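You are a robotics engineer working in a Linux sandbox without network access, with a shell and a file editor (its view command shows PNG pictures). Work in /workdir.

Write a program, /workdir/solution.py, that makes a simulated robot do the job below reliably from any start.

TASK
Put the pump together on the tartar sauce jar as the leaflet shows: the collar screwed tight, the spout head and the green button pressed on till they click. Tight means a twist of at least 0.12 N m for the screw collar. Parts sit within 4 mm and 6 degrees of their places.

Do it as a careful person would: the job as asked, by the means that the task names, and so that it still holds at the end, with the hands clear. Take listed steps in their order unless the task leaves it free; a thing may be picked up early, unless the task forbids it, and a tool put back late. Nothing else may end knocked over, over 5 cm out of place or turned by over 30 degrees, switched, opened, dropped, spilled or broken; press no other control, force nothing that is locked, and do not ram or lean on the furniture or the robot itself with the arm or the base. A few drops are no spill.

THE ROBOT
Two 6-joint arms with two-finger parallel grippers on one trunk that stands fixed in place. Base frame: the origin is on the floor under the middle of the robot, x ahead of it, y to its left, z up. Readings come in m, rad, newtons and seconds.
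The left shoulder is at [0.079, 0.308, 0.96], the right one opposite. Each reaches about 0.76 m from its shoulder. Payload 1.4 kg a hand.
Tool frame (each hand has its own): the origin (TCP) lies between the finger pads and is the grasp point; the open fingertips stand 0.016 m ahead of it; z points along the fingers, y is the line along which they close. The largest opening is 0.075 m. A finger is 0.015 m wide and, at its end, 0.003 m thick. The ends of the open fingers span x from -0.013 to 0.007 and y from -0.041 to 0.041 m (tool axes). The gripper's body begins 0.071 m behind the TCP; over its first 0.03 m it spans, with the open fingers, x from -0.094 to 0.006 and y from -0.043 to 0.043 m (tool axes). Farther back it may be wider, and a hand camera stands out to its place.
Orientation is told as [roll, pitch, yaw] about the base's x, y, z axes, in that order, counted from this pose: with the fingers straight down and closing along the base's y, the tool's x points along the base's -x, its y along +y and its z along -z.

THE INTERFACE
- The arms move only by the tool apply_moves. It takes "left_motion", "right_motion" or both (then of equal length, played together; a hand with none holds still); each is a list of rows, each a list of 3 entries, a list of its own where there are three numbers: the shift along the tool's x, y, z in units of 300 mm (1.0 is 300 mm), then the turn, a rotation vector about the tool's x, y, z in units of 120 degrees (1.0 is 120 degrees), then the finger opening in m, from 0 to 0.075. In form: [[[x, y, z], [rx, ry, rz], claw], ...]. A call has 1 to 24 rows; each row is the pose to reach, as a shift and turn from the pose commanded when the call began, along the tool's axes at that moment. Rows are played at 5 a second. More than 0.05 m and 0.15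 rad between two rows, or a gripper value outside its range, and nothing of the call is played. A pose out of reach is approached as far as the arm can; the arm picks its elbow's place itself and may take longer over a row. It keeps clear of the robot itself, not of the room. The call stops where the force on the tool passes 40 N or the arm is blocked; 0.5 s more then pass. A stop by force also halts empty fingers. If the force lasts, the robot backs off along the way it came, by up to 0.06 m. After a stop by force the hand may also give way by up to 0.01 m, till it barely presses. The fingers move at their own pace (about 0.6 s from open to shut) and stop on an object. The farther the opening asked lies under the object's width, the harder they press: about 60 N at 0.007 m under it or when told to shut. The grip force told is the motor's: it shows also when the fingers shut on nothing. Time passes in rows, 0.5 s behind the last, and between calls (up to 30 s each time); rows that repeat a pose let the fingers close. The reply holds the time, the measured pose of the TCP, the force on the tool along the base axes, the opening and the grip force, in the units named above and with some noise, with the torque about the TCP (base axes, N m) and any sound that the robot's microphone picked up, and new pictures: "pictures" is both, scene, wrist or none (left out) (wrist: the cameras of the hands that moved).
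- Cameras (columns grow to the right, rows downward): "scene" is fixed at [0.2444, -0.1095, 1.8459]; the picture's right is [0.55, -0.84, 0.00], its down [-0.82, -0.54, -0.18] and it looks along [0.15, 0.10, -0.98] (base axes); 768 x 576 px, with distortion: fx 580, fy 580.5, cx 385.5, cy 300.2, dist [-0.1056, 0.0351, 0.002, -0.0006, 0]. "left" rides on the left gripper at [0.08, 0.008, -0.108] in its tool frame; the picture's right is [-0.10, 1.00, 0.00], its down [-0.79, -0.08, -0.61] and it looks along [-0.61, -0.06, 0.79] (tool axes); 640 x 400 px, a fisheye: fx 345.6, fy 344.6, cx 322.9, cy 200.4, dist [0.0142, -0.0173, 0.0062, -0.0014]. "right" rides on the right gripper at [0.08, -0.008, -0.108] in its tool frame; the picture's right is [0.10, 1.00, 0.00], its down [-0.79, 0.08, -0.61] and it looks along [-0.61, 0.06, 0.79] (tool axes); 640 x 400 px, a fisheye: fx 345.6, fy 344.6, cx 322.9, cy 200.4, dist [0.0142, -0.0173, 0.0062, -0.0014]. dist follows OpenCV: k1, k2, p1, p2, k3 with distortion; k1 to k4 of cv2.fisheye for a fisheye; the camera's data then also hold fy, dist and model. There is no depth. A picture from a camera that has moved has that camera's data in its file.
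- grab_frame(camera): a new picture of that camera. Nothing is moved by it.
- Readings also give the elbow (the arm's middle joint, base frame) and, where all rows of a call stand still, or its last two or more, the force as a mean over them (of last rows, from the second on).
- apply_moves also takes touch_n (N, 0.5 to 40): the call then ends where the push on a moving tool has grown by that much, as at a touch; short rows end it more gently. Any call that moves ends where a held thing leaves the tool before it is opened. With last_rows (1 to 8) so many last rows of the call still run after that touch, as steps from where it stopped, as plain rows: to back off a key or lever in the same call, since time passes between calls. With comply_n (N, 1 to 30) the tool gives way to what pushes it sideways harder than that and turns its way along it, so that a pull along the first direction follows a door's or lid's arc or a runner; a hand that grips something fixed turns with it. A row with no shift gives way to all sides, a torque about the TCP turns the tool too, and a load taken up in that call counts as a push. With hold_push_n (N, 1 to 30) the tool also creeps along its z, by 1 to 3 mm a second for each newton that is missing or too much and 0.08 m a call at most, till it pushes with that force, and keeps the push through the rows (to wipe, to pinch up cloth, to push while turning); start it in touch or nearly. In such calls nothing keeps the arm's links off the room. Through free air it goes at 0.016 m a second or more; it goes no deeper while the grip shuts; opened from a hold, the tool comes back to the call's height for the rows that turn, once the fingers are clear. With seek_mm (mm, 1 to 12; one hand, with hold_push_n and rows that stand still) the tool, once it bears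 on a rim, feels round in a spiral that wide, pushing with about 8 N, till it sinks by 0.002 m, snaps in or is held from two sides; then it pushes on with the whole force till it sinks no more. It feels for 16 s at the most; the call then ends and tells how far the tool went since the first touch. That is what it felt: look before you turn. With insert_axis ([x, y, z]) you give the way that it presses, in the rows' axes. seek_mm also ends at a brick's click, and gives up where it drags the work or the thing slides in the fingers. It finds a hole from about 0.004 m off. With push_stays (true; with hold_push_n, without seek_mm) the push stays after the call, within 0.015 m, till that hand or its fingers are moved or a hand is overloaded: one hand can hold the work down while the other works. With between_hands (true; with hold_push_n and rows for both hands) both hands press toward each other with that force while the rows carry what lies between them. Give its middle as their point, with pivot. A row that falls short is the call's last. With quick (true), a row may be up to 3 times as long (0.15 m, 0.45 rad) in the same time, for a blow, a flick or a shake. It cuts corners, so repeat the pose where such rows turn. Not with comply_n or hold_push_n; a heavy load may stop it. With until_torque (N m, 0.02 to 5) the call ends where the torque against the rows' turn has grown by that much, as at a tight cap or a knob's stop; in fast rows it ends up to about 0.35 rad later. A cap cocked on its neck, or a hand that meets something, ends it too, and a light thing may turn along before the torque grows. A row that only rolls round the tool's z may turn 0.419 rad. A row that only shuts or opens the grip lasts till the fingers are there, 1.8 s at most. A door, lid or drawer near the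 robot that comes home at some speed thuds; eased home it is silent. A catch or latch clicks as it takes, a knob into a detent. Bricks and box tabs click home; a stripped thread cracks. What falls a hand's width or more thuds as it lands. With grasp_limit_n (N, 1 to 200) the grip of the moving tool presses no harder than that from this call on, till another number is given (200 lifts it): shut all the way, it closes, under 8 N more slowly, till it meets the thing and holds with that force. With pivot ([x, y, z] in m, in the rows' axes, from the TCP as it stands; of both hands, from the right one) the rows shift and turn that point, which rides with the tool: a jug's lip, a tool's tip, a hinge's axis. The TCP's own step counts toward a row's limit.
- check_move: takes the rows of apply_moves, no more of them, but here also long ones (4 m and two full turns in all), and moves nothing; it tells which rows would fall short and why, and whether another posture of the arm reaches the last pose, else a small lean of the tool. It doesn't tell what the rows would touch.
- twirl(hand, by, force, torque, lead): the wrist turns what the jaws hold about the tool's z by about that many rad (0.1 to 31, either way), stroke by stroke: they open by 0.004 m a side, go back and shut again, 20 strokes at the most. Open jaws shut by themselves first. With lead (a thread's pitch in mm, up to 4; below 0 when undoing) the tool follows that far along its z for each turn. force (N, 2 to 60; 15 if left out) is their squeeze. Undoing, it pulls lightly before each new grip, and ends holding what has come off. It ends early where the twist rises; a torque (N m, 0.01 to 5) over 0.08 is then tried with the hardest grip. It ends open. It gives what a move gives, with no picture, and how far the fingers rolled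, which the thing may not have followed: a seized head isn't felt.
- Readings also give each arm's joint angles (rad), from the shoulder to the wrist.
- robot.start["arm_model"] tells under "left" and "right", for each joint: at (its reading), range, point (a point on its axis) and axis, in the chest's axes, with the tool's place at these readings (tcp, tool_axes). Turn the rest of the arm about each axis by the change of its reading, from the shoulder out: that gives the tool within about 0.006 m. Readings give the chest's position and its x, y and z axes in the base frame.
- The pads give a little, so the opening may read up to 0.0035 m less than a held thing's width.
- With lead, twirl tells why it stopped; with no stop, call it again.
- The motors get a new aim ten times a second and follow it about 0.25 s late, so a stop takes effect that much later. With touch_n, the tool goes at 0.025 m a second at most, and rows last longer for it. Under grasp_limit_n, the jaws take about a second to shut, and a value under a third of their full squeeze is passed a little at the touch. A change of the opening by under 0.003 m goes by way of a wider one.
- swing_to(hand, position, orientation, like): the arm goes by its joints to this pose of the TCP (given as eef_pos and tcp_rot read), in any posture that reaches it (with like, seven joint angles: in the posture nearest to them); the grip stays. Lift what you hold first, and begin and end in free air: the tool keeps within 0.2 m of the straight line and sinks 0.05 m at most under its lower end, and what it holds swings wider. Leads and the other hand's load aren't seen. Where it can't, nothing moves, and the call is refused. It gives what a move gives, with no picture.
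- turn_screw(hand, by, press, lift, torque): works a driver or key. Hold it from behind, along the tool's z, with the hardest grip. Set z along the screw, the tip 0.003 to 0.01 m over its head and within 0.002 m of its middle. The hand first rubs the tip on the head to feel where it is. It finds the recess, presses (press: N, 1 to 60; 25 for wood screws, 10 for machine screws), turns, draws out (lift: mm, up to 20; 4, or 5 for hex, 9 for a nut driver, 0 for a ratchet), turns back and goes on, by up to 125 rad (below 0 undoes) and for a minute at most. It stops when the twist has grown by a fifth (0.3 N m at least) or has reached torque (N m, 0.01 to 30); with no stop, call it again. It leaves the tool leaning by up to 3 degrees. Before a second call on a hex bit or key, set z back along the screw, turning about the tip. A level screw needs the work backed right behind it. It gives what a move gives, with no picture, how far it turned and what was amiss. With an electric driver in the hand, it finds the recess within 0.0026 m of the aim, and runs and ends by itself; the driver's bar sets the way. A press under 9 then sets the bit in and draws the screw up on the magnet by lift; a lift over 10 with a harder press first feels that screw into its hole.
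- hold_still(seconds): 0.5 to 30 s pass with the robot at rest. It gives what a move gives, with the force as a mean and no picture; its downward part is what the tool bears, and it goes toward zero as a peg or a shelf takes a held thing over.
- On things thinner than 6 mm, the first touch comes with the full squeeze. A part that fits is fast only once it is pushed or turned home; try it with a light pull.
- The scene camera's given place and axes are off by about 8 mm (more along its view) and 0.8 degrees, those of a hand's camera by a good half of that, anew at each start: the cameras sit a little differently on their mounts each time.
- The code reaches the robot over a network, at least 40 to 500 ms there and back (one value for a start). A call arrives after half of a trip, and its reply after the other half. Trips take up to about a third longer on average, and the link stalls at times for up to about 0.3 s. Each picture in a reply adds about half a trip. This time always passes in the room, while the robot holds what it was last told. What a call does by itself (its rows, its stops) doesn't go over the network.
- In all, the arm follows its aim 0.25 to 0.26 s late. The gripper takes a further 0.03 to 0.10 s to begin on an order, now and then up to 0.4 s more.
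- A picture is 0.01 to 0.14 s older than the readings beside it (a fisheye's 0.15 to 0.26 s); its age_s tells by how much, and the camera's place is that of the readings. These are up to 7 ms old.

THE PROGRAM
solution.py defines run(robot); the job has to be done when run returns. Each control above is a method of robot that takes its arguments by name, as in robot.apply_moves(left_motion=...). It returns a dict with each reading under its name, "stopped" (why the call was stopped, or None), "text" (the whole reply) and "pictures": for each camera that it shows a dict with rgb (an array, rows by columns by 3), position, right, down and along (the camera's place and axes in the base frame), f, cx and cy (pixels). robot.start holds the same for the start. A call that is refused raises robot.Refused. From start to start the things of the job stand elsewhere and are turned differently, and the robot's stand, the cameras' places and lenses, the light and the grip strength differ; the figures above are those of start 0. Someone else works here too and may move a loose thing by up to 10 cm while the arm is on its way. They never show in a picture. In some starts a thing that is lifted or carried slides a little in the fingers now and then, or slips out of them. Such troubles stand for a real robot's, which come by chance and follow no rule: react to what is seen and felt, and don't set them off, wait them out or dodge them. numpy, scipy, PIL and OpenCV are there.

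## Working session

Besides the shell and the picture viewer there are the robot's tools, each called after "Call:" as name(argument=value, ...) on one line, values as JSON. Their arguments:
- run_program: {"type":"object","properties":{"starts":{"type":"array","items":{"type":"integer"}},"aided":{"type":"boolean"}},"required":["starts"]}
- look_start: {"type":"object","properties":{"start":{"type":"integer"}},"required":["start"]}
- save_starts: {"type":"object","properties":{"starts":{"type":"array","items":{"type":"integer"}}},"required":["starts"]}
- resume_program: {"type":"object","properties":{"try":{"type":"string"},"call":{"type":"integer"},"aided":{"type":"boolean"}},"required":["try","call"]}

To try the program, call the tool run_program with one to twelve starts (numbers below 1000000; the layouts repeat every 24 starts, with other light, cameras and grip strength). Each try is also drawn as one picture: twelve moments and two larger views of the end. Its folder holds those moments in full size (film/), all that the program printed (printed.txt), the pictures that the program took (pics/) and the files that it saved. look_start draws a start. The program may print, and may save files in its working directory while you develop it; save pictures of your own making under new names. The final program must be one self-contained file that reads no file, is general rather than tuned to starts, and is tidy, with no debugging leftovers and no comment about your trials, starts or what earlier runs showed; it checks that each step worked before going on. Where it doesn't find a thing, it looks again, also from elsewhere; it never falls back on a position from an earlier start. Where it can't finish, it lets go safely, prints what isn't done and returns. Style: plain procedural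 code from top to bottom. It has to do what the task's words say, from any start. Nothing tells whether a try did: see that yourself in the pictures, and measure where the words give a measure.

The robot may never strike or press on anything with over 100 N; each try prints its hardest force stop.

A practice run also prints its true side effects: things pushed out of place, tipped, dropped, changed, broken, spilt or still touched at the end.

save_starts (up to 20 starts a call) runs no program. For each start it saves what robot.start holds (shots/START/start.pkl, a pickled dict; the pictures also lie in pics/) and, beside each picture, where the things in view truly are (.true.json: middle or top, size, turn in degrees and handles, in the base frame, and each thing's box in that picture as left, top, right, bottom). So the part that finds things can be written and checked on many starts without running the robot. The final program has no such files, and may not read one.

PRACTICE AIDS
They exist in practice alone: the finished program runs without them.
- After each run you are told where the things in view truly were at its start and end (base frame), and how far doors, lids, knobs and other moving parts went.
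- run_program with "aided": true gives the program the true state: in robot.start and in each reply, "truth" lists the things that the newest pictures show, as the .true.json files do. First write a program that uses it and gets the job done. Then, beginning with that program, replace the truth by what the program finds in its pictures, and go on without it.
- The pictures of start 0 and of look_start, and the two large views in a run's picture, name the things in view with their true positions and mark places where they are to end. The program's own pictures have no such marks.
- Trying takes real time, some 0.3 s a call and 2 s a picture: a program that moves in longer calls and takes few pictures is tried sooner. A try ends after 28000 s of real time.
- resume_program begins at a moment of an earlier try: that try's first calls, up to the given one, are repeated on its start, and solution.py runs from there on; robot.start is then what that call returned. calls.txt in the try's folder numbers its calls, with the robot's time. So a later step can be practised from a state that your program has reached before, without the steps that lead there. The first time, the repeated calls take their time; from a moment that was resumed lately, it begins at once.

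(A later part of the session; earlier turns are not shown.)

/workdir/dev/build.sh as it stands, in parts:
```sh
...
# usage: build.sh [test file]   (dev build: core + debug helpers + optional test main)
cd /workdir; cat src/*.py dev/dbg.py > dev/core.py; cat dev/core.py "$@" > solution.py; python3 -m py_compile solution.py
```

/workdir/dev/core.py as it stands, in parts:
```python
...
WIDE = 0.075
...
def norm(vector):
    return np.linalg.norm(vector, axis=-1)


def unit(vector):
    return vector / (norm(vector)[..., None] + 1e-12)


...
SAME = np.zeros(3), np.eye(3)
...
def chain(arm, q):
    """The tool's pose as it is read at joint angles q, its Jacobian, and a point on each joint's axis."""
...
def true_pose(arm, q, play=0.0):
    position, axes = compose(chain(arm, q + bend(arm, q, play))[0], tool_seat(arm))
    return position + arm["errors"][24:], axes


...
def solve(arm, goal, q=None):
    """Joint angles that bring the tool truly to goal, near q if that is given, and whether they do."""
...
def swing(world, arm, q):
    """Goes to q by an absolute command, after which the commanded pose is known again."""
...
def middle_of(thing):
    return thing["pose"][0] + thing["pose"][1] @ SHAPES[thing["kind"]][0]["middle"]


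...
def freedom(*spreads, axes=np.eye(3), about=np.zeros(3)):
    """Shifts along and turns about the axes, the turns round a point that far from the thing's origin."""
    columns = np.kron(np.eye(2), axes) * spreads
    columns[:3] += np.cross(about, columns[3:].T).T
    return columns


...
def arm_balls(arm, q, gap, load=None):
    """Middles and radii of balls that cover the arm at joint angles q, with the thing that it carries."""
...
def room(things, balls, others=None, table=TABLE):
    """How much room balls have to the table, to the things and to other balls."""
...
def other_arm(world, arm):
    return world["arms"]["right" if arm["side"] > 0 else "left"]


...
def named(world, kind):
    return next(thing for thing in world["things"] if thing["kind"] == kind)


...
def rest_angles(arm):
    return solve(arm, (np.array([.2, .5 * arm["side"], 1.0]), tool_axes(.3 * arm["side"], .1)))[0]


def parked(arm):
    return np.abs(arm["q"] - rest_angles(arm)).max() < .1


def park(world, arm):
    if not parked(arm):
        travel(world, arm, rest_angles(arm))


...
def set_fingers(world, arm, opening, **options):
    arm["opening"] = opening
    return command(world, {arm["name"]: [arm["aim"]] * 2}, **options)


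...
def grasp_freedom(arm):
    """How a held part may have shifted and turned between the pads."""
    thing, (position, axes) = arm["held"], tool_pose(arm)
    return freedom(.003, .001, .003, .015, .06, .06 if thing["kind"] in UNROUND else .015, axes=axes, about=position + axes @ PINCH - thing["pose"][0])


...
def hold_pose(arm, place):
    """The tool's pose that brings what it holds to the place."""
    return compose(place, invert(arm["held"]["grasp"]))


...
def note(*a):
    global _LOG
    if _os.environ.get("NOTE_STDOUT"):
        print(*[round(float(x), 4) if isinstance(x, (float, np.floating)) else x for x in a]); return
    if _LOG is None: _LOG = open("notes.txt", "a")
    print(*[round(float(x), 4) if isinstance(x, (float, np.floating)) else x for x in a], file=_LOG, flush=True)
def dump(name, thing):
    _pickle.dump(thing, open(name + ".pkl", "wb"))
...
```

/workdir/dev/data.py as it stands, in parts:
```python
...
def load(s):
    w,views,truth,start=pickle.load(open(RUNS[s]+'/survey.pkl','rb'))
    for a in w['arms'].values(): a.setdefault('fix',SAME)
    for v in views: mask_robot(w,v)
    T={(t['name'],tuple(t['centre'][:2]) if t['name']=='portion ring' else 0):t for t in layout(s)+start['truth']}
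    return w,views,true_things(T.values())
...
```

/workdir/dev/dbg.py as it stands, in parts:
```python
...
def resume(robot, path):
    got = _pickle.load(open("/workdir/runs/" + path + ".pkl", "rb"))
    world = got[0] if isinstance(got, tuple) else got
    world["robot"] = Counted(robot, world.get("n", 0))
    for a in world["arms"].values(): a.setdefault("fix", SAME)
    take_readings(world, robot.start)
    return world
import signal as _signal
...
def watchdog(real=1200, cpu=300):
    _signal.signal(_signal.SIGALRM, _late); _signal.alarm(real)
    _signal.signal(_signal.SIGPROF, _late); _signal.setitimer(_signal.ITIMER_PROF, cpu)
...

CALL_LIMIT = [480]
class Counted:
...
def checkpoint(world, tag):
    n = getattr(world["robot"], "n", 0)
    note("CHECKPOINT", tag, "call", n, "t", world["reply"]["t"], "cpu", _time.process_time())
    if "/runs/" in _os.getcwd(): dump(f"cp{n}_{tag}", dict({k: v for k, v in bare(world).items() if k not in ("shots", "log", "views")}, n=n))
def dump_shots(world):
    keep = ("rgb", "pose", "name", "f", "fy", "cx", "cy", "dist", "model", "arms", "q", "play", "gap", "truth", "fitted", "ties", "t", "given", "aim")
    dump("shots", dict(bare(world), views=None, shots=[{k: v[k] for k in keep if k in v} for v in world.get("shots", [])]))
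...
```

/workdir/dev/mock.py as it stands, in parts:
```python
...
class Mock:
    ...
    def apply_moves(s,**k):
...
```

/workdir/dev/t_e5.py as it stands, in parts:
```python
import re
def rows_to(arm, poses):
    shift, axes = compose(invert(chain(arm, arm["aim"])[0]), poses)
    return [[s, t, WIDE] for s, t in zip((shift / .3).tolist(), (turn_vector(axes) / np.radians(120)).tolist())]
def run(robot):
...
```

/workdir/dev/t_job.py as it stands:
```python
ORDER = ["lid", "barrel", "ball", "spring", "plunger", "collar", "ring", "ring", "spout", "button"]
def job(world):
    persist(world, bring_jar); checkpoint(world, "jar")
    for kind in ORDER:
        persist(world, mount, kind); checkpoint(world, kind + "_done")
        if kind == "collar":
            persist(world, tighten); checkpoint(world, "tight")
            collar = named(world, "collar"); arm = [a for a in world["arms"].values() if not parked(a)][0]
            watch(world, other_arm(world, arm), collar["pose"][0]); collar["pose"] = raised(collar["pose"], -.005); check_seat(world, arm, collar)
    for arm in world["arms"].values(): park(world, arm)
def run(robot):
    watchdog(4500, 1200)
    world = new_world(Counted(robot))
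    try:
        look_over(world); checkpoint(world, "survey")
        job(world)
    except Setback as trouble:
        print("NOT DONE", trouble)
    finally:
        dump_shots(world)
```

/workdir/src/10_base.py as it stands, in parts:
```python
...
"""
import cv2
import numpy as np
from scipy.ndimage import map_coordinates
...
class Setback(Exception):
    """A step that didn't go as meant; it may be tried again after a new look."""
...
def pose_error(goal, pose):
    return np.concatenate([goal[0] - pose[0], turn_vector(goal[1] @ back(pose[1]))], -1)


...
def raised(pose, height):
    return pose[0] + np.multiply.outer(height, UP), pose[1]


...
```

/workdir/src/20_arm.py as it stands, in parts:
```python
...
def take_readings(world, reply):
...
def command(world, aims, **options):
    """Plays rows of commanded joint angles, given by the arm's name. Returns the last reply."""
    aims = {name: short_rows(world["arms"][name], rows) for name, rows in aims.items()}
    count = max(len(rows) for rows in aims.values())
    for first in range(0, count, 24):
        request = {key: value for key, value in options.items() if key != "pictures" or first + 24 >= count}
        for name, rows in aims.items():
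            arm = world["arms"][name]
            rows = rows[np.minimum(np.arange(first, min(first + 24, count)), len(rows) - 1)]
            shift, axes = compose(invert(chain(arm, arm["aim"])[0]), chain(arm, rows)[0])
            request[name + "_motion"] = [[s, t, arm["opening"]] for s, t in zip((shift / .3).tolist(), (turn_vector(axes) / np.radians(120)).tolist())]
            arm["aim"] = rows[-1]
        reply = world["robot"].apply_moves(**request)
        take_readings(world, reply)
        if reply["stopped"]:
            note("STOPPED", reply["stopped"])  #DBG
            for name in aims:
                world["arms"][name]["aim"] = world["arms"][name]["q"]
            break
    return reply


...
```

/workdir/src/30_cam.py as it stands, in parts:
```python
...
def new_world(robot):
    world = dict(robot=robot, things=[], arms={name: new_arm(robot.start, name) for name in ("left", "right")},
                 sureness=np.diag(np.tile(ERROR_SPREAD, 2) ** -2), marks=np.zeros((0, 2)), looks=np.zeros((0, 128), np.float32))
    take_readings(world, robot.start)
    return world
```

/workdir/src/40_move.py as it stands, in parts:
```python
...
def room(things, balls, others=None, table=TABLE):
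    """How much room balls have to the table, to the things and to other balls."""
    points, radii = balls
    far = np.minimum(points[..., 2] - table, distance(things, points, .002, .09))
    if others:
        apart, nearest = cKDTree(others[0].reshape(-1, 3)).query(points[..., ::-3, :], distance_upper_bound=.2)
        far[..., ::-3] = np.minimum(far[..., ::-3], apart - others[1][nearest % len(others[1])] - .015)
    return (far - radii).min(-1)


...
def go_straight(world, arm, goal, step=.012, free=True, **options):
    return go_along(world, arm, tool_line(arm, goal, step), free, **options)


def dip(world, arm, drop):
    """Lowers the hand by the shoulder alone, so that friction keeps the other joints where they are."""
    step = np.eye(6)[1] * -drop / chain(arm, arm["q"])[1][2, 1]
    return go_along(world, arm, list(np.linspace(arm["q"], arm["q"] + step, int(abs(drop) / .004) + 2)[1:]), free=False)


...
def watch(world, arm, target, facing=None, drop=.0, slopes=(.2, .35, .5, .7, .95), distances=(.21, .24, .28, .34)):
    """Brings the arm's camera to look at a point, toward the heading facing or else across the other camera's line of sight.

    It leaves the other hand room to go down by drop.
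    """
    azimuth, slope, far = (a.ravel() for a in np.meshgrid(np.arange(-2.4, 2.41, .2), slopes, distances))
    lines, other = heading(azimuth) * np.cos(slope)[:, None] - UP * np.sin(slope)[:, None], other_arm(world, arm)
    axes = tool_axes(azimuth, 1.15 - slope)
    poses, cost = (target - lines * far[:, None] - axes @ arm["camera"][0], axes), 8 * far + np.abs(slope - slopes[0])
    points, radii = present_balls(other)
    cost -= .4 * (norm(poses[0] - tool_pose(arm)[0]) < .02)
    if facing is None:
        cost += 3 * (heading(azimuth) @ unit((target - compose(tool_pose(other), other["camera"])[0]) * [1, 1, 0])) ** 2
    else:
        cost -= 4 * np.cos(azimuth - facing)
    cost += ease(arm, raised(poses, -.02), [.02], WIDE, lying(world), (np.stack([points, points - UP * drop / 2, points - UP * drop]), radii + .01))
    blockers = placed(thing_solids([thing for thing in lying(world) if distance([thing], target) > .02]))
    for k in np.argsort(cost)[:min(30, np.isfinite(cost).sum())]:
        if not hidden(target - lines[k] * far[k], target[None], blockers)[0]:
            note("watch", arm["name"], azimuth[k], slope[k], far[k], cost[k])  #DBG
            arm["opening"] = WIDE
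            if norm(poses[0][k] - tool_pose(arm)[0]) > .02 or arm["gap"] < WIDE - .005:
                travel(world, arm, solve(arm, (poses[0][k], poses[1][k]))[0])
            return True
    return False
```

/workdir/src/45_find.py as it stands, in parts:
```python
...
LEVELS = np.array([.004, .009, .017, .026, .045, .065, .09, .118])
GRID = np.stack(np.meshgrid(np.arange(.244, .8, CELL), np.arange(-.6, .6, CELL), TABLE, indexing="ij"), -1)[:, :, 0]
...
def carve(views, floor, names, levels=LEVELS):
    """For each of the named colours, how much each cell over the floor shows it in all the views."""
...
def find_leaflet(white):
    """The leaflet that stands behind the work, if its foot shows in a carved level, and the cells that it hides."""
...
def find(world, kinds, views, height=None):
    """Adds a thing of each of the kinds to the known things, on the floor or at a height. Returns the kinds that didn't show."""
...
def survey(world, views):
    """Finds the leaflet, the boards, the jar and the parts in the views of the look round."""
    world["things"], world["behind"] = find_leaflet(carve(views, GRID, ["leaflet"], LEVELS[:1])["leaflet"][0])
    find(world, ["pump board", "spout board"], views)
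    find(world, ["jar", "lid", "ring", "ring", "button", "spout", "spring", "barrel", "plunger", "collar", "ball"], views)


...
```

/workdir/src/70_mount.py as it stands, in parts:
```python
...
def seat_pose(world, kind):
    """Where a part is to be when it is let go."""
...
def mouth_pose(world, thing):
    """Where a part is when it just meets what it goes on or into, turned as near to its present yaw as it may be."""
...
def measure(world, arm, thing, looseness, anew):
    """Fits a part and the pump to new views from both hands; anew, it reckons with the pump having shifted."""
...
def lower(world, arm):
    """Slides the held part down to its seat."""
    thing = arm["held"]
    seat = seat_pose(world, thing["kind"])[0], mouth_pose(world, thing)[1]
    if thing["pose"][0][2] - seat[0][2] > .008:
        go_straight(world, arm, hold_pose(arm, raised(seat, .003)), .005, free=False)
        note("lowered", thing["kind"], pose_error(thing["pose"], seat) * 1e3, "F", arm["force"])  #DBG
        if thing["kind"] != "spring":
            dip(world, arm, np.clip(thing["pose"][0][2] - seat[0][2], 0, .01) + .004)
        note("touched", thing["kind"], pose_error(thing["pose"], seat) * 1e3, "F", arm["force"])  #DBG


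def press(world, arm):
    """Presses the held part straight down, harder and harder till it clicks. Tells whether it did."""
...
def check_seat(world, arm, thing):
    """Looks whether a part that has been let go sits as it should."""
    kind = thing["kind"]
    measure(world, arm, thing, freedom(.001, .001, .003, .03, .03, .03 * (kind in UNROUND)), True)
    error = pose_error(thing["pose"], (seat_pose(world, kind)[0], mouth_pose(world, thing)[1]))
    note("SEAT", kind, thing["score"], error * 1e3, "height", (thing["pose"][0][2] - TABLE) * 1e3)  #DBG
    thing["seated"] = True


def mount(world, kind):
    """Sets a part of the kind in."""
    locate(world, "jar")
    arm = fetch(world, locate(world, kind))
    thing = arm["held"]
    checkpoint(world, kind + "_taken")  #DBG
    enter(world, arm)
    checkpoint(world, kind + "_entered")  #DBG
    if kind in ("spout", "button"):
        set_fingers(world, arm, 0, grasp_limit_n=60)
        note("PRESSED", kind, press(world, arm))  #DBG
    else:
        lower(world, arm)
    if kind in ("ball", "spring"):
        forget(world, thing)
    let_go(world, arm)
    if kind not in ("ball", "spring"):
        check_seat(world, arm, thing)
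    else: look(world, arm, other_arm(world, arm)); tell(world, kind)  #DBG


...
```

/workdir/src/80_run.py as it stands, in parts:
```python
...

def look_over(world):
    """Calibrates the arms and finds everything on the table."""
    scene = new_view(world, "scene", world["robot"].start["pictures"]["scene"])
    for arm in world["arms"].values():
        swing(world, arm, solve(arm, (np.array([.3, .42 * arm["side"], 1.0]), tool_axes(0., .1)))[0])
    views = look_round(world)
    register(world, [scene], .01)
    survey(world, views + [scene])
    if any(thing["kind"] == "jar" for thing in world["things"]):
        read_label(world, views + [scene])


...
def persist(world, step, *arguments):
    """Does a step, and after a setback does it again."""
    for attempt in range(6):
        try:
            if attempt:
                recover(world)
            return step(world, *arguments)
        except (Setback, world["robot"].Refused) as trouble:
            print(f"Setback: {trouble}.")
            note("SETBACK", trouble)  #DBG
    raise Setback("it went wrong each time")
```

```bash
cd /workdir; cut -c1-700 runs/018_start5/notes.txt | head -8; python3 - <<'E'
import pickle, re, collections
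w, out = pickle.load(open("runs/018_start5/probe.pkl", "rb"))
c = collections.Counter(re.sub(r"[-\d.]+", "#", o["text"])[:260] for o in out)
for k, v in c.most_common(14): print(v, repr(k))
E
```

```text
{'stopped': None, 'text': 'left hand would fall short: row 3 (row 3: the arm would meet the other arm; short by 0.043 m and 0.0 rad; another posture of the arm reaches the last pose)', 'left hand would fall short': 'row 3 (row 3: the arm would meet the other arm; short by 0.043 m and 0.0 rad; another posture of the arm reaches the last pose)', 'truth': [{'name': 'steel sauce jar', 'centre': [0.442, 0.081, 0.802], 'size': [0.128, 0.128, 0.125], 'yaw': -79.0, 'tilt': 0, 'foot_top_z': [0.74, 0.865]}, {'name': 'square jar lid', 'centre': [0.565, 0.32, 0.765], 'size': [0.111, 0.111, 0.035], 'yaw': -87.0, 'tilt': 0, 'foot_top_z': [0.748, 0.783]}, {'name': 'pump barrel', 'centre': [0.347, 0.409, 0.
{'stopped': None, 'text': 'left hand would fall short: row 3 (row 3: the arm would meet the other arm; short by 0.18 m and 0.0 rad; another posture of the arm reaches the last pose)', 'left hand would fall short': 'row 3 (row 3: the arm would meet the other arm; short by 0.18 m and 0.0 rad; another posture of the arm reaches the last pose)', 'truth': [{'name': 'steel sauce jar', 'centre': [0.442, 0.081, 0.802], 'size': [0.128, 0.128, 0.125], 'yaw': -79.0, 'tilt': 0, 'foot_top_z': [0.74, 0.865]}, {'name': 'square jar lid', 'centre': [0.565, 0.32, 0.765], 'size': [0.111, 0.111, 0.035], 'yaw': -87.0, 'tilt': 0, 'foot_top_z': [0.748, 0.783]}, {'name': 'pump barrel', 'centre': [0.347, 0.409, 0.80
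{'stopped': None, 'text': 'right hand would fall short: row 3 (row 3: the arm would meet the other arm; short by 0.18 m and 0.0 rad; another posture of the arm reaches the last pose)', 'right hand would fall short': 'row 3 (row 3: the arm would meet the other arm; short by 0.18 m and 0.0 rad; another posture of the arm reaches the last pose)', 'truth': [{'name': 'steel sauce jar', 'centre': [0.442, 0.081, 0.802], 'size': [0.128, 0.128, 0.125], 'yaw': -79.0, 'tilt': 0, 'foot_top_z': [0.74, 0.865]}, {'name': 'square jar lid', 'centre': [0.565, 0.32, 0.765], 'size': [0.111, 0.111, 0.035], 'yaw': -87.0, 'tilt': 0, 'foot_top_z': [0.748, 0.783]}, {'name': 'pump barrel', 'centre': [0.347, 0.409, 0.
{'stopped': None, 'text': 'left hand would fall short: row 3 (row 3: the arm would meet the other arm; short by 0.052 m and 0.0 rad; another posture of the arm reaches the last pose)', 'left hand would fall short': 'row 3 (row 3: the arm would meet the other arm; short by 0.052 m and 0.0 rad; another posture of the arm reaches the last pose)', 'truth': [{'name': 'steel sauce jar', 'centre': [0.442, 0.081, 0.802], 'size': [0.128, 0.128, 0.125], 'yaw': -79.0, 'tilt': 0, 'foot_top_z': [0.74, 0.865]}, {'name': 'square jar lid', 'centre': [0.565, 0.32, 0.765], 'size': [0.111, 0.111, 0.035], 'yaw': -87.0, 'tilt': 0, 'foot_top_z': [0.748, 0.783]}, {'name': 'pump barrel', 'centre': [0.347, 0.409, 0.
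{'stopped': None, 'text': 'left hand would fall short: row 3 (row 3: the arm would meet the other arm; short by 0.131 m and 0.0 rad; another posture of the arm reaches the last pose)', 'left hand would fall short': 'row 3 (row 3: the arm would meet the other arm; short by 0.131 m and 0.0 rad; another posture of the arm reaches the last pose)', 'truth': [{'name': 'steel sauce jar', 'centre': [0.442, 0.081, 0.802], 'size': [0.128, 0.128, 0.125], 'yaw': -79.0, 'tilt': 0, 'foot_top_z': [0.74, 0.865]}, {'name': 'square jar lid', 'centre': [0.565, 0.32, 0.765], 'size': [0.111, 0.111, 0.035], 'yaw': -87.0, 'tilt': 0, 'foot_top_z': [0.748, 0.783]}, {'name': 'pump barrel', 'centre': [0.347, 0.409, 0.
{'stopped': None, 'text': 'right hand would fall short: row 3 (row 3: the arm would meet the other arm; short by 0.035 m and 0.0 rad; another posture of the arm reaches the last pose)', 'right hand would fall short': 'row 3 (row 3: the arm would meet the other arm; short by 0.035 m and 0.0 rad; another posture of the arm reaches the last pose)', 'truth': [{'name': 'steel sauce jar', 'centre': [0.442, 0.081, 0.802], 'size': [0.128, 0.128, 0.125], 'yaw': -79.0, 'tilt': 0, 'foot_top_z': [0.74, 0.865]}, {'name': 'square jar lid', 'centre': [0.565, 0.32, 0.765], 'size': [0.111, 0.111, 0.035], 'yaw': -87.0, 'tilt': 0, 'foot_top_z': [0.748, 0.783]}, {'name': 'pump barrel', 'centre': [0.347, 0.409, 
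{'stopped': None, 'text': 'right hand would fall short: row 3 (row 3: the arm would meet the other arm; short by 0.193 m and 0.0 rad; another posture of the arm reaches the last pose)', 'right hand would fall short': 'row 3 (row 3: the arm would meet the other arm; short by 0.193 m and 0.0 rad; another posture of the arm reaches the last pose)', 'truth': [{'name': 'steel sauce jar', 'centre': [0.442, 0.081, 0.802], 'size': [0.128, 0.128, 0.125], 'yaw': -79.0, 'tilt': 0, 'foot_top_z': [0.74, 0.865]}, {'name': 'square jar lid', 'centre': [0.565, 0.32, 0.765], 'size': [0.111, 0.111, 0.035], 'yaw': -87.0, 'tilt': 0, 'foot_top_z': [0.748, 0.783]}, {'name': 'pump barrel', 'centre': [0.347, 0.409, 
343 'right hand would fall short: row # (row #: the arm would meet the other arm; short by # m and # rad; another posture of the arm reaches the last pose)'
263 'left hand would fall short: row # (row #: the arm would meet the other arm; short by # m and # rad; another posture of the arm reaches the last pose)'
44 'every row is in reach'
27 'left hand would fall short: row #, # (row #: the arm would meet the other arm; short by # m and # rad; another posture of the arm reaches the last pose)\nright hand would fall short: row # (row #: the arm would meet the other arm; short by # m and # rad; anothe'
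12 'left hand would fall short: row # (row #: the arm would meet the other arm; short by # m and # rad; another posture of the arm reaches the last pose)\nright hand would fall short: row #, # (row #: the arm would meet the other arm; short by # m and # rad; anothe'
3 "right hand would fall short: row #, #, # (row #: the arm would meet the robot's body; short by # m and # rad; another posture of the arm reaches the last pose)"
2 'left hand would fall short: row # (row #: the arm would meet the other arm; short by # m and # rad; another posture of the arm reaches the last pose)\nright hand would fall short: row # (row #: the arm would meet the other arm; short by # m and # rad; another p'
2 "right hand would fall short: row # (row #: the arm would meet the robot's body; short by # m and # rad; another posture of the arm reaches the last pose)"
2 'right hand would fall short: row #, # (row #: the arm would meet the other arm; short by # m and # rad; another posture of the arm reaches the last pose)'
1 "right hand would fall short: row #, # (row #: the arm would meet the robot's body; short by # m and # rad; another posture of the arm reaches the last pose)"
1 'left hand would fall short: row #, # (row #: the arm would meet the other arm; short by # m and # rad; another posture of the arm reaches the last pose)'
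```

```bash
cd /workdir; cat > dev/g1.py <<'E'
import sys, pickle, re
sys.path.insert(0, "/workdir/dev")
from core import *
w, out = pickle.load(open("/workdir/runs/018_start5/probe.pkl", "rb"))
S = []
for o in out:
    m = re.fullmatch(r"(\w+) hand would fall short: row 3 \(row 3: the arm would meet the other arm; short by ([\d.]+) m and 0.0 rad.*\)", o["text"])
    if not m or m[1] == o["worker"]: continue
    worker = w["arms"][o["worker"]]; watcher = other_arm(w, worker)
    short = float(m[2])
    B = o["B"][1][0] + unit(o["B"][0][0] - o["B"][1][0]) * short, o["B"][1][1]
    qb, ok = solve(watcher, B)
    a, b = arm_balls(worker, o["qa"], o["gap"]), arm_balls(watcher, qb, WIDE)
    d = norm(a[0][:, None] - b[0]) - a[1][:, None] - b[1]
    i, k = np.unravel_index(d.argmin(), d.shape)
    la, lb = (a[0][i] - o["A"][0]) @ o["A"][1], (b[0][k] - B[0]) @ B[1]
    S.append(dict(worker=worker["name"], qa=o["qa"], qb=qb, A=o["A"], B=B, gap=o["gap"], d=d.min(), i=i, k=k, la=la, lb=lb, short=short, dir=unit(o["B"][0][0] - o["B"][1][0])))
pickle.dump((w, S), open("/workdir/dev/guard.pkl", "wb"))
d = np.array([s["d"] for s in S]); print(len(S), np.percentile(d * 1e3, [0, 5, 25, 50, 75, 95, 100]))
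print(np.unique([round(s["short"] * 1e3) for s in S]))
for s in sorted(S, key=lambda s: s["d"])[::15]: print(s["worker"], round(s["d"] * 1e3), s["gap"], s["la"] * 1e3, s["lb"] * 1e3)
arm = w["arms"]["left"]
print((chain(arm, arm["zero"])[2] - arm["tool"][0]) @ arm["tool"][1] * 1e3)
E
timeout 300 python3 dev/g1.py
```

```text
605 [-41.46 -29.19 -22.13 -16.38 -10.73  -1.08  24.  ]
[  4   5   6   7   8   9  10  11  12  14  15  16  17  18  19  20  21  22  23  24  25  26  27  28  29  30  31  32  33  34  35  36  37  38  39  40  41  42  43  44  45  46  48  49  50  51  52  54  55
  56  57  58  59  60  61  62  63  64  65  66  67  68  69  70  71  72  73  74  75  76  77  78  79  80  81  82  83  84  85  86  87  88  89  90  91  92  93  95  96  98  99 100 101 102 103 104 105 106
 107 108 109 110 111 113 114 115 116 117 118 119 120 121 122 123 124 126 127 128 129 131 132 133 134 135 136 138 139 140 141 142 143 144 145 146 147 149 151 152 153 154 155 156 157 158 159 160 161
 162 163 164 165 166 167 169 170 172 173 174 175 176 178 179 180 181 182 183 184 185 187 188 189 191 192 193 195 197 201 203 207 208 209 210 212 213 215 219]
left -41 0.012 [  68.4    0.  -119.8] [ -77.36   21.2  -166.26]
left -30 0.05 [ -43.8  108.6 -274.3] [ -61.07   35.68 -166.25]
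left -29 0.03 [  68.4    0.  -119.8] [ -32.   12. -100.]
left -28 0.03 [ -80.  -36. -125.] [ -83.11   -5.49 -166.26]
right -27 0.012 [ -80.   36. -125.] [ -83.47   -0.62 -166.34]
left -26 0.05 [  48.8    0.  -123.6] [ -56.  -12. -100.]
left -26 0.012 [ -63.23   97.31 -266.44] [ -77.57   20.87 -166.26]
left -25 0.012 [ -59.91   99.17 -231.41] [ -75.04   24.49 -166.25]
left -24 0.012 [  53.22  -25.53 -249.12] [ -80.82   14.37 -166.26]
right -23 0.03 [ -89.2  -104.03 -232.25] [-94.  -62.5 -70. ]
left -22 0.05 [  68.4    0.  -119.8] [-52.57  61.5  -61.67]
left -21 0.03 [  88.    0. -116.] [  7.   27.6 -83. ]
left -21 0.05 [  68.4    0.  -119.8] [-26.68  54.67 -33.67]
right -20 0.03 [  -8.   36. -125.] [ -82.81    7.14 -166.34]
left -20 0.03 [ -78.46  -19.33 -166.34] [ -83.47   -1.47 -166.26]
right -19 0.05 [  39.67   34.11 -286.  ] [ -77.92  -20.26 -166.34]
right -19 0.05 [ -83.37    3.24 -166.26] [ -83.36    2.87 -166.34]
right -18 0.05 [-94.  46. -83.] [ -78.98   18.23 -166.34]
right -17 0.012 [ -81.    -13.76 -166.26] [-94.  46. -83.]
right -17 0.05 [  68.4   -0.  -119.8] [-58.  -59.5 -45. ]
right -16 0.012 [ -83.33    3.7  -166.26] [ -94.   46. -100.]
left -16 0.012 [ -80.  -36. -150.] [ -83.45   -1.78 -166.26]
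left -15 0.012 [ -82.43   -9.07 -166.34] [-94.    9.2 -83. ]
right -15 0.012 [ -32.   36. -150.] [ -81.76  -11.57 -166.34]
right -14 0.05 [ -82.38   -9.26 -166.26] [-94.   27.6 -66. ]
right -13 0.03 [ -47.58   39.39 -166.25] [-94.  46. -66.]
right -13 0.05 [ -20.4    23.16 -281.06] [ -61.22  -35.59 -166.34]
left -12 0.012 [ -58.82  -36.66 -166.34] [-94.  -27.6 -66. ]
left -12 0.05 [ -80.   12. -125.] [-94.  -27.6 -66. ]
right -12 0.03 [ -83.15    5.3  -166.26] [-94.   27.6 -83. ]
right -11 0.05 [ -32.   36. -150.] [-94. -46. -66.]
left -10 0.05 [ -51.61  -38.81 -166.34] [-94.    9.2 -66. ]
right -9 0.05 [ -80.   36. -125.] [-94.   -9.2 -66. ]
left -9 0.03 [ -42.93  -54.95 -262.48] [ -73.27   26.59 -166.25]
right -8 0.012 [ -80.   36. -150.] [-94.  -37.5 -70. ]
left -7 0.03 [ -56.  -36. -125.] [-77.28 -37.5  -70.  ]
left -6 0.05 [  -8.  -36. -150.] [-94.  46. -66.]
left -4 0.03 [ -56.  -36. -150.] [-94.   27.6 -66. ]
right -2 0.012 [ -21.04   50.59 -256.08] [ -73.39  -26.42 -166.34]
left 3 0.012 [ -83.01   -6.1  -166.34] [-94. -46. -66.]
right 13 0.05 [ -75.75  -23.43 -166.26] [-94.   27.6 -66. ]
[[ 300.3    81.57   55.63]
 [ 280.82   77.09   14.73]
 [ 201.07   59.35 -236.36]
 [ -44.14    0.32 -240.34]
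 [ -82.38   -9.28 -166.34]
 [ -43.99   -0.07 -131.04]]
```

```bash
cd /workdir; cat > dev/g2.py <<'E'
import sys, pickle, re
sys.path.insert(0, "/workdir/dev")
from core import *
w, S = pickle.load(open("/workdir/dev/guard.pkl", "rb"))
L, R = w["arms"]["left"], w["arms"]["right"]
def dist(A, qa, ga, B, qb, gb):
    a, b = arm_balls(A, qa, ga), arm_balls(B, qb, gb)
    d = norm(a[0][:, None] - b[0]) - a[1][:, None] - b[1]
    i, k = np.unravel_index(d.argmin(), d.shape)
    pa, pb = true_pose(A, qa), true_pose(B, qb)
    return d.min() * 1e3, (a[0][i] - pa[0]) @ pa[1] * 1e3, (b[0][k] - pb[0]) @ pb[1] * 1e3, room([], b, a, -9) * 1e3
ql = np.array([515, 728 + 25, 1176, 1211 - 8, 1827 - 7, 1262 - 12]) / 1e3; qr = np.array([.407, .723, 1.045, 1.19, .829, -1.318])
print(dist(L, ql, .042, R, qr, WIDE))
w2 = pickle.load(open("/workdir/runs/016_start5/cp19_lid_taken.pkl", "rb"))
print(dist(w2["arms"]["left"], ql - [0, .025, 0, 0, 0, 0], .042, w2["arms"]["right"], qr, WIDE))
for s in sorted(S, key=lambda s: -s["d"])[:25]: print(s["worker"], round(s["d"] * 1e3), s["gap"], s["la"] * 1e3, s["lb"] * 1e3, s["qb"], s["short"])
E
timeout 300 python3 dev/g2.py
```

```text
(np.float64(5.935270276440499), array([ -56.46,  -37.53, -166.34]), array([-94., -46., -66.]), np.float64(24.557730375968916))
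(np.float64(32.23252677925799), array([ -75.7 ,  -27.83, -157.13]), array([-94., -46., -66.]), np.float64(35.00000357627869))
left 24 0.05 [  38.78 -128.51 -230.6 ] [-94.   62.5 -70. ] [1.27 0.25 1.45 0.99 2.35 0.97] 0.191
left 22 0.03 [ -39.17 -154.96 -265.22] [-94.   62.5 -70. ] [1.36 0.24 1.52 1.25 2.33 1.38] 0.197
right 21 0.05 [  60.72 -173.47 -236.42] [ -47.5   -39.4  -166.34] [1.4  0.15 1.69 1.24 2.41 1.48] 0.188
right 21 0.03 [ 171.23 -130.29 -257.96] [ -68.18  -31.27 -166.34] [1.25 0.27 1.62 0.79 2.26 0.91] 0.183
right 13 0.05 [ -75.75  -23.43 -166.26] [-94.   27.6 -66. ] [ 0.45  0.56  1.26  1.21  0.9  -1.38] 0.18
left 10 0.03 [ -74.71   24.74 -166.34] [-94.  -27.6 -66. ] [ 0.35  0.29  1.48  1.2   0.94 -1.3 ] 0.162
left 10 0.05 [ -57.42   37.06 -166.34] [-94.  -27.6 -66. ] [ 0.55  0.31  1.37  1.    0.92 -0.88] 0.155
left 8 0.05 [ -63.94  -34.14 -166.34] [-94.  -27.6 -66. ] [ 0.32  0.19  1.57  1.07  1.11 -0.93] 0.173
right 7 0.05 [ -62.75   34.82 -166.25] [-94.   27.6 -66. ] [ 0.47  0.26  1.2   1.42  1.19 -0.95] 0.215
right 7 0.012 [ -83.15  -18.35 -226.37] [-94. -46. -66.] [ 0.44  0.31  1.07  1.42  1.24 -0.74] 0.212
left 7 0.03 [ -33.34  296.95 -190.09] [ -64.56   33.78 -166.25] [1.34 0.3  1.68 0.72 2.44 1.02] 0.207
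right 7 0.05 [  68.4   -0.  -119.8] [ -7. -40.  16.] [ 0.32  0.08  1.8   0.73  0.87 -0.84] 0.147
left 6 0.012 [ -57.83  -37.05 -166.34] [-94.  -27.6 -66. ] [ 0.55  0.42  1.49  0.83  0.99 -0.92] 0.141
left 6 0.03 [ 150.62  -51.87 -227.98] [ -69.15   30.52 -166.25] [1.11 0.   2.11 0.5  2.36 0.88] 0.116
left 5 0.05 [ -59.56  -36.35 -166.34] [-94.   -9.2 -66. ] [ 0.52  0.42  1.15  1.33  1.09 -1.08] 0.191
right 5 0.03 [ -46.75   39.46 -166.25] [-94.   27.6 -66. ] [ 0.42  0.44  1.35  1.19  1.   -1.29] 0.178
left 5 0.012 [ -74.91   24.48 -166.34] [-94. -46. -66.] [ 0.36  0.55  1.07  1.33  1.03 -1.22] 0.197
right 4 0.03 [ -64.02   34.11 -166.25] [-94.   27.6 -66. ] [ 0.47 -0.04  2.03  0.56  1.07 -0.62] 0.132
right 4 0.05 [ -66.4   -32.46 -166.26] [-94.  46. -66.] [ 0.38  0.4   1.43  1.13  1.08 -1.22] 0.145
left 3 0.012 [ -83.01   -6.1  -166.34] [-94. -46. -66.] [ 0.4   0.57  1.33  1.18  0.88 -1.47] 0.162
left 2 0.012 [ -53.03  -38.5  -166.34] [-94.   -9.2 -66. ] [ 0.44  0.64  1.02  1.18  0.91 -1.1 ] 0.152
right 2 0.012 [ -45.9     7.86 -239.85] [ -81.64  -11.95 -166.34] [ 0.73 -0.04  1.95  0.78  1.73  0.31] 0.167
left 2 0.05 [ -70.95  -28.92 -166.34] [-94.   27.6 -66. ] [ 0.38  0.34  1.55  0.94  0.98 -1.06] 0.159
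left 1 0.012 [ -49.21   16.81 -238.21] [-94.   62.5 -70. ] [ 1.15 -0.05  1.73  0.92  2.08  0.69] 0.184
right 1 0.05 [ -55.95  -37.57 -166.26] [-94.  46. -66.] [ 0.48  0.19  1.72  0.72  0.98 -0.78] 0.131
```

```bash
cd /workdir; python3 - <<'E'
def sub(path, old, new):
    s = open(path).read(); assert s.count(old) == 1, (path, old, s.count(old)); open(path, "w").write(s.replace(old, new))
sub("src/10_base.py", "import cv2\n", "import re\n\nimport cv2\n")
sub("src/45_find.py", '''    world["things"], world["behind"] = find_leaflet(carve(views, GRID, ["leaflet"], LEVELS[:1])["leaflet"][0])
    find(world, ["pump board", "spout board"], views)
''', '''    leaflets, world["behind"] = find_leaflet(carve(views, GRID, ["leaflet"], LEVELS[:1])["leaflet"][0])
    choices = [list(leaflets), list(leaflets)]
    for world["things"], boards in zip(choices, (["pump board", "spout board"], ["spout board", "pump board"])):
        find(world, boards, views)
    world["things"] = max(choices, key=lambda things: sum(thing.get("score", 0) for thing in things))
''')
sub("src/40_move.py", '''    if others:
        apart, nearest = cKDTree(others[0].reshape(-1, 3)).query(points[..., ::-3, :], distance_upper_bound=.2)
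        far[..., ::-3] = np.minimum(far[..., ::-3], apart - others[1][nearest % len(others[1])] - .015)
''', '''    some = (np.arange(len(radii)) % 3 == 0) | (radii > .015)
    for group in (others[1] > others[1].max() - .02, others[1] <= others[1].max() - .02) if others else ():
        apart, nearest = cKDTree(others[0][..., group, :].reshape(-1, 3)).query(points[..., some, :], distance_upper_bound=.2)
        far[..., some] = np.minimum(far[..., some], apart - others[1][group][nearest % group.sum()] - .015)
''')
sub("src/40_move.py", "radii + .01))", 'radii + world["elbow room"]))')
sub("src/20_arm.py", '''        request = {key: value for key, value in options.items() if key != "pictures" or first + 24 >= count}
''', '''        request, played = {key: value for key, value in options.items() if key != "pictures" or first + 24 >= count}, {}
''')
sub("src/20_arm.py", '''            arm["aim"] = rows[-1]
        reply = world["robot"].apply_moves(**request)
        take_readings(world, reply)
''', '''            played[name] = np.vstack([arm["aim"], rows])
        reply = world["robot"].apply_moves(**request)
        short = re.search(r"(\\w+) hand out of reach.*?\\(row (\\d+): .*?short by ([\\d.]+) m", reply["text"])
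        for name, rows in played.items():
            last, share = rows[:int(short[2]) + 1][-2:] if short else rows[-2:], 0
            if short and short[1] == name:
                share = min(float(short[3]) / (norm(np.diff(chain(world["arms"][name], last)[0][0], axis=0))[0] + 1e-6), 1)
            world["arms"][name]["aim"] = share * last[0] + (1 - share) * last[1]
        take_readings(world, reply)
        if short:
            note("SHORT", short[0])  #DBG
            world["elbow room"] += .015
            raise Setback(f"the {short[1]} arm had to keep clear of the robot")
''')
sub("src/70_mount.py", '''    """Slides the held part down to its seat."""
    thing = arm["held"]
    seat = seat_pose(world, thing["kind"])[0], mouth_pose(world, thing)[1]
    if thing["pose"][0][2] - seat[0][2] > .008:
        go_straight(world, arm, hold_pose(arm, raised(seat, .003)), .005, free=False)
        note("lowered", thing["kind"], pose_error(thing["pose"], seat) * 1e3, "F", arm["force"])  #DBG
        if thing["kind"] != "spring":
            dip(world, arm, np.clip(thing["pose"][0][2] - seat[0][2], 0, .01) + .004)
        note("touched", thing["kind"], pose_error(thing["pose"], seat) * 1e3, "F", arm["force"])  #DBG
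''', '''    """Slides the held part down to its seat in short steps; where it wedges, it is eased back and set upright."""
    thing, step = arm["held"], .005
    seat = seat_pose(world, thing["kind"])[0], mouth_pose(world, thing)[1]
    for _ in range(18):
        height, lag = thing["pose"][0][2] - seat[0][2], arm["lag"].copy()
        if height < .008:
            if thing["kind"] != "spring":
                dip(world, arm, max(height, 0) + .004)
            note("touched", thing["kind"], pose_error(thing["pose"], seat) * 1e3, "F", arm["force"])  #DBG
            return
        goal = raised(seat, max(height - step, .003))
        go_straight(world, arm, hold_pose(arm, goal), .005)
        error = pose_error(thing["pose"], goal)
        note("  lowered", thing["kind"], height * 1e3, error * 1e3, "F", arm["force"], (arm["aim"] - arm["q"]) * 1e3)  #DBG
        if step > 0 and (error[2] > .009 or norm(error[3:5]) > .045):
            arm["lag"], step = lag, -.006
            measure(world, arm, thing, grasp_freedom(arm), False)
        else:
            step = .005 if step < 0 or norm(error[3:5]) > .025 else .015
    raise Setback(f"the {thing['kind']} doesn't slide down")
''')
sub("src/70_mount.py", '''    kind = thing["kind"]
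    measure(world, arm, thing, freedom(.001''', '''    kind = thing["kind"]
    thing["pose"] = seat_pose(world, kind)[0], mouth_pose(world, thing)[1]
    measure(world, arm, thing, freedom(.001''')
sub("src/70_mount.py", '''        set_fingers(world, arm, 0, grasp_limit_n=60)
        note("PRESSED", kind, press(world, arm))  #DBG
''', '''        set_fingers(world, arm, 0, grasp_limit_n=60)
        watch(world, other_arm(world, arm), mouth_pose(world, thing)[0], drop=.12)
        note("PRESSED", kind, press(world, arm))  #DBG
''')
E
grep -n "def new_world" -A12 src/*.py; sed -n 1,200p dev/mock.py
```

```text
src/30_cam.py:280:def new_world(robot):
src/30_cam.py-281-    world = dict(robot=robot, things=[], arms={name: new_arm(robot.start, name) for name in ("left", "right")},
src/30_cam.py-282-                 sureness=np.diag(np.tile(ERROR_SPREAD, 2) ** -2), marks=np.zeros((0, 2)), looks=np.zeros((0, 128), np.float32))
src/30_cam.py-283-    take_readings(world, robot.start)
src/30_cam.py-284-    return world
src/30_cam.py-285-
src/30_cam.py-286-
import sys,time,os,traceback
os.environ["OMP_NUM_THREADS"]=os.environ["OPENBLAS_NUM_THREADS"]="1"
from data import *
import core
exec(open('/workdir/dev/t_job.py').read(),core.__dict__)
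GAP={'lid':.0426,'barrel':.0297,'collar':.0514,'plunger':.0107,'ring':.0249,'spring':.0211,'ball':.0123,'spout':.029,'button':.036,'jar':.002}
class Mock:
    Refused=KeyError
    def __init__(s,w):
        s.w=w;s.q={n:a['q'].copy() for n,a in w['arms'].items()};s.aim={n:a['aim'].copy() for n,a in w['arms'].items()};s.gap={n:WIDE for n in s.q};s.t=0;s.n=0;s.pics=0;s.rng=np.random.default_rng(0);s.twist=0;s.shut={}
    def reply(s,stopped=None,text=''):
        r=dict(t=s.t,stopped=stopped,text=text,pictures={})
        for n,a in s.w['arms'].items():
            p,R=chain(a,s.q[n])[0]
            r.update({n+'_eef_pos':p,n+'_tcp_rot':Rotation.from_matrix(R@FINGERS_DOWN).as_euler('xyz'),n+'_joint angles':np.insert(s.q[n],2,0),n+'_gripper_width':s.gap[n],n+'_force':np.zeros(3),n+'_ft_torque':np.zeros(3),n+'_gripper_force':0})
        return r
    def apply_moves(s,**k):
        s.n+=1;stopped=None;text=''
        for n,a in s.w['arms'].items():
            rows=k.get(n+'_motion')
            if not rows: continue
            assert len(rows)<=24
            base=chain(a,s.aim[n])[0];last=base
            for sh,tu,op in rows:
                P=compose(base,(np.array(sh)*.3,turn(np.array(tu)*np.radians(120))));e=pose_error(P,last);last=P
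                assert norm(e[:3])<=.05 and norm(e[3:])<=.15 and 0<=op<=WIDE,(e,op)
                s.aim[n]=angles_for(a,P,s.aim[n])[0]
                s.q[n]=np.clip(s.q[n],s.aim[n]-FRICTION_LAG[1],s.aim[n]-FRICTION_LAG[0])
                if k.get('until_torque'):
                    s.twist+=.1
                    if s.twist>5: stopped='torque';s.aim[n]=s.q[n].copy();break
            if op==0:
                p=compose(true_pose(a,s.q[n]),(PINCH,np.eye(3)))[0]
                if not s.shut.get(n):
                    T=[t for t in s.w['things'] if t['kind'] in GAP]
                    t=a['held'] or (min(T,key=lambda t:distance([t],p)+ (0.004 if t.get('seated') and t['kind']!='collar' else 0)) if T else None)
                    s.gap[n]=GAP[t['kind']] if t and (a['held'] or distance([t],p)<.005) else 0
            else: s.gap[n]=op
            s.shut[n]=op==0
            if a['held'] and a['held']['kind'] in('spout','button') and s.hard: text='click'
        if 'grasp_limit_n' in k: s.hard=k['grasp_limit_n']>50
        s.t+=.2*len(rows if rows else k.get('left_motion'))+.9
        return s.reply(stopped,text)
    hard=False
def run_layout(L,verbose):
    w,views,T=true_world(L);things,_,behind=pickle.load(open('/workdir/dev/found/%d.pkl'%L,'rb'))
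    for t in things: t.pop('print',None)
    w['things']=things;w['behind']=behind;log=[]
    core.note=(lambda *a:print(*[round(float(x),4) if isinstance(x,(float,np.floating)) else x for x in a])) if verbose else lambda *a:log.append(a)
    for n,a in w['arms'].items():
        x,y,z,yaw,tilt,lean,_=LOOKOUTS[-1 if a['side']>0 else 0]
        a['q']=a['aim']=solve(a,(np.array([x,y*a['side'],z]),tool_axes(yaw*a['side'],tilt)))[0];a['held']=None;a['opening']=WIDE;a['lag']=FRICTION_LAG.copy()
    m=w['robot']=Mock(w);take_readings(w,m.reply())
    REAL['read_label'](w,views)
    jar=named(w,'jar');tj=[t for t in T if t['kind']=='jar'][0];k=int(round(wrap(yaw_of(tj['pose'][1])-yaw_of(jar['pose'][1]))/np.pi*2))%4
    def look(world,*arms):
        m.pics+=len(arms);m.t+=1.1
        return [dict(name=a['name'],pose=compose(tool_pose(a),a['camera']),ties=50) for a in arms]
    def fit(things,*a,**k):
        for t in things: t.update(score=.5,seen=100)
    def read_label(world,views):
        jar=named(world,'jar')
        for side,seen in enumerate(jar.setdefault('print',[[],[],[],[]])):
            nrm=-(jar['pose'][1]@turn(UP*side*np.pi/2))[:,1]
            for v in views:
                line=v['pose'][0]-spot(jar['pose'],.06)-nrm*.053
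                if unit(line)@nrm*345/norm(line)>400: seen.append(.04 if side==k else .01)
    def locate(world,kind):
        t=[t for t in world['things'] if t['kind']==kind and not t.get('seated')][0];t['lost']=False;return t
    core.look,core.fit,core.read_label,core.locate=look,fit,read_label,locate
    t0=time.process_time();ok='OK'
    try: core.job(w)
    except Setback as e: ok='FAIL %s'%e
    except Exception: ok='CRASH';traceback.print_exc()
    print('L',L,ok,'sim %.0f calls %d pics %d cpu %.0f'%(m.t,m.n,m.pics,time.process_time()-t0))
    print('    goal',[(np.round(a[1][:2],2).tolist(),round(float(a[5]),2),round(float(a[6]),2)) for a in log if a[0]=='jar goal'][:1],'drags',[(a[1],round(float(a[3].min()),1)) for a in log if a[0]=='DRAG'],'clear',[(a[1],round(float(a[2]),1)) for a in log if a[0]=='CLEAR'])
    print('    ',*['%s:%s%.1f%s'%(a[1],a[3][0],a[2],'>%.1f'%a[5] if np.isfinite(a[5]) else '') for a in log if a[0]=='FETCH'])
    bad=[round(float(a[4])*1e3) for a in log if a[0]=='travel' and a[4]<-.002]
    if bad: print('     spare',bad)
    sys.stdout.flush()
REAL=dict(read_label=core.read_label)
if __name__=='__main__':
    v='-v' in sys.argv
    for L in [int(a) for a in sys.argv[1:] if a!='-v']: run_layout(L,v)
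```

```bash
cd /workdir; python3 - <<'E'
def sub(path, old, new):
    s = open(path).read(); assert s.count(old) == 1, (path, old, s.count(old)); open(path, "w").write(s.replace(old, new))
sub("src/30_cam.py", '''looks=np.zeros((0, 128), np.float32))
''', '''looks=np.zeros((0, 128), np.float32))
    world["elbow room"] = .028
''')
sub("src/70_mount.py", '''        set_fingers(world, arm, 0, grasp_limit_n=60)
        watch(world, other_arm(world, arm), mouth_pose(world, thing)[0], drop=.12)
        note("PRESSED", kind, press(world, arm))  #DBG
''', '''        set_fingers(world, arm, 0, grasp_limit_n=60)
        park(world, other_arm(world, arm))
        note("PRESSED", kind, press(world, arm))  #DBG
''')
sub("src/70_mount.py", '''    thing["pose"] = seat_pose(world, kind)[0], mouth_pose(world, thing)[1]
''', '''    thing["pose"] = seat_pose(world, kind)[0], mouth_pose(world, thing)[1]
    if parked(other_arm(world, arm)):
        watch(world, other_arm(world, arm), middle_of(thing))
''')
sub("src/80_run.py", "for attempt in range(6):", "for attempt in range(ATTEMPTS):")
sub("src/80_run.py", "def look_over", "ATTEMPTS = 6\n\n\ndef look_over")
sub("dev/dbg.py", '''    for a in world["arms"].values(): a.setdefault("fix", SAME)
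''', '''    for a in world["arms"].values(): a.setdefault("fix", SAME)
    world.setdefault("elbow room", .028)
''')
sub("dev/mock.py", "w['things']=things;", "w['elbow room']=.028;w['things']=things;")
open("dev/t_job.py", "w").write('''ORDER = ["lid", "barrel", "ball", "spring", "plunger", "collar", "ring", "ring", "spout", "button"]
ATTEMPTS = 3
def job(world, order=ORDER):
    if len(order) == len(ORDER): persist(world, bring_jar); checkpoint(world, "jar")
    for kind in order:
        persist(world, mount, kind); checkpoint(world, kind + "_done")
        if kind == "collar":
            persist(world, tighten); checkpoint(world, "tight")
            collar = named(world, "collar"); arm = [a for a in world["arms"].values() if not parked(a)][0]
            check_seat(world, arm, collar)
            park(world, arm); swing(world, arm, rest_angles(arm)); checkpoint(world, "tight_done")
    for arm in world["arms"].values(): park(world, arm)
def run(robot):
    watchdog(3000, 1000)
    world = new_world(Counted(robot))
    try:
        look_over(world); checkpoint(world, "survey")
        job(world)
    except (Setback, TimeoutError) as trouble:
        print("NOT DONE", trouble)
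    finally:
        dump_shots(world)
''')
sub("dev/dbg.py", "CALL_LIMIT = [480]", "CALL_LIMIT = [420]")
E
dev/build.sh dev/t_job.py; (timeout 500 python3 dev/mock.py 4 5 10 > /tmp/m1.txt 2>&1 & timeout 500 python3 dev/mock.py 2 13 18 > /tmp/m2.txt 2>&1; wait); cat /tmp/m1.txt /tmp/m2.txt; timeout 100 python3 dev/mock.py 5 -v | grep -E "^watch"
```

```text
Traceback (most recent call last):
  File "/workdir/dev/mock.py", line 72, in run_layout
    try: core.job(w)
         ~~~~~~~~^^^
  File "<string>", line 11, in job
  File "/workdir/dev/core.py", line 224, in swing
    reply = world["robot"].swing_to(hand=arm["name"], position=position.tolist(),
            ^^^^^^^^^^^^^^^^^^^^^^^
AttributeError: 'Mock' object has no attribute 'swing_to'
L 4 CRASH sim 331 calls 128 pics 47 cpu 12
    goal [([0.42, 0.13], 0.4, 0.56)] drags [] clear []
     lid:l1.4 barrel:l0.3 ball:l0.7 spring:l0.9 plunger:l2.0 collar:r2.6
Traceback (most recent call last):
  File "/workdir/dev/mock.py", line 72, in run_layout
    try: core.job(w)
         ~~~~~~~~^^^
  File "<string>", line 11, in job
  File "/workdir/dev/core.py", line 224, in swing
    reply = world["robot"].swing_to(hand=arm["name"], position=position.tolist(),
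            ^^^^^^^^^^^^^^^^^^^^^^^
AttributeError: 'Mock' object has no attribute 'swing_to'
L 5 CRASH sim 337 calls 130 pics 49 cpu 10
    goal [([0.44, 0.07], 0.45, 0.53)] drags [] clear []
     lid:l1.1 barrel:l0.6 ball:l0.9 spring:l1.6 plunger:r1.8 collar:r3.2
Traceback (most recent call last):
  File "/workdir/dev/mock.py", line 72, in run_layout
    try: core.job(w)
         ~~~~~~~~^^^
  File "<string>", line 11, in job
  File "/workdir/dev/core.py", line 224, in swing
    reply = world["robot"].swing_to(hand=arm["name"], position=position.tolist(),
            ^^^^^^^^^^^^^^^^^^^^^^^
AttributeError: 'Mock' object has no attribute 'swing_to'
L 10 CRASH sim 364 calls 137 pics 47 cpu 15
    goal [([0.44, 0.1], 0.43, 0.55)] drags [] clear []
     lid:l1.6 barrel:l0.4 ball:l1.4 spring:l0.9 plunger:l1.9 collar:r2.3
Traceback (most recent call last):
  File "/workdir/dev/mock.py", line 72, in run_layout
    try: core.job(w)
         ~~~~~~~~^^^
  File "<string>", line 11, in job
  File "/workdir/dev/core.py", line 224, in swing
    reply = world["robot"].swing_to(hand=arm["name"], position=position.tolist(),
            ^^^^^^^^^^^^^^^^^^^^^^^
AttributeError: 'Mock' object has no attribute 'swing_to'
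L 2 CRASH sim 358 calls 142 pics 49 cpu 12
    goal [([0.45, 0.08], 0.45, 0.54)] drags [('left', 0.2)] clear []
     lid:l1.0 barrel:l0.5 ball:l0.8 spring:l1.0 plunger:r2.0 collar:l1.3
Traceback (most recent call last):
  File "/workdir/dev/mock.py", line 72, in run_layout
    try: core.job(w)
         ~~~~~~~~^^^
  File "<string>", line 11, in job
  File "/workdir/dev/core.py", line 224, in swing
    reply = world["robot"].swing_to(hand=arm["name"], position=position.tolist(),
            ^^^^^^^^^^^^^^^^^^^^^^^
AttributeError: 'Mock' object has no attribute 'swing_to'
L 13 CRASH sim 431 calls 172 pics 53 cpu 17
    goal [([0.42, 0.04], 0.45, 0.5)] drags [('left', 0.6)] clear [('barrel', 0.0), ('ball', 0.7)]
     lid:l1.0 barrel:l0.6 ball:r0.9 spring:l1.1 plunger:r1.6 collar:r1.6
Traceback (most recent call last):
  File "/workdir/dev/mock.py", line 72, in run_layout
    try: core.job(w)
         ~~~~~~~~^^^
  File "<string>", line 11, in job
  File "/workdir/dev/core.py", line 224, in swing
    reply = world["robot"].swing_to(hand=arm["name"], position=position.tolist(),
            ^^^^^^^^^^^^^^^^^^^^^^^
AttributeError: 'Mock' object has no attribute 'swing_to'
L 18 CRASH sim 352 calls 142 pics 47 cpu 14
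    goal [([0.4, 0.0], 0.45, 0.46)] drags [('left', 0.1)] clear []
     lid:l0.9 barrel:l0.5 ball:l0.7 spring:l3.2 plunger:r1.2 collar:r1.2
watch right 1.8 0.2 0.28 3.5774
watch right 1.2 0.2 0.28 2.7591
watch right 0.6 0.2 0.28 3.7151
watch right 1.2 0.2 0.28 2.7597
watch left -0.8 0.2 0.28 2.6256
watch left -1.0 0.2 0.28 2.8202
watch right 1.2 0.2 0.28 2.7435Traceback (most recent call last):
  File "/workdir/dev/mock.py", line 72, in run_layout
    try: core.job(w)
         ~~~~~~~~^^^
  File "<string>", line 11, in job
  File "/workdir/dev/core.py", line 224, in swing
    reply = world["robot"].swing_to(hand=arm["name"], position=position.tolist(),
            ^^^^^^^^^^^^^^^^^^^^^^^
AttributeError: 'Mock' object has no attribute 'swing_to'
```

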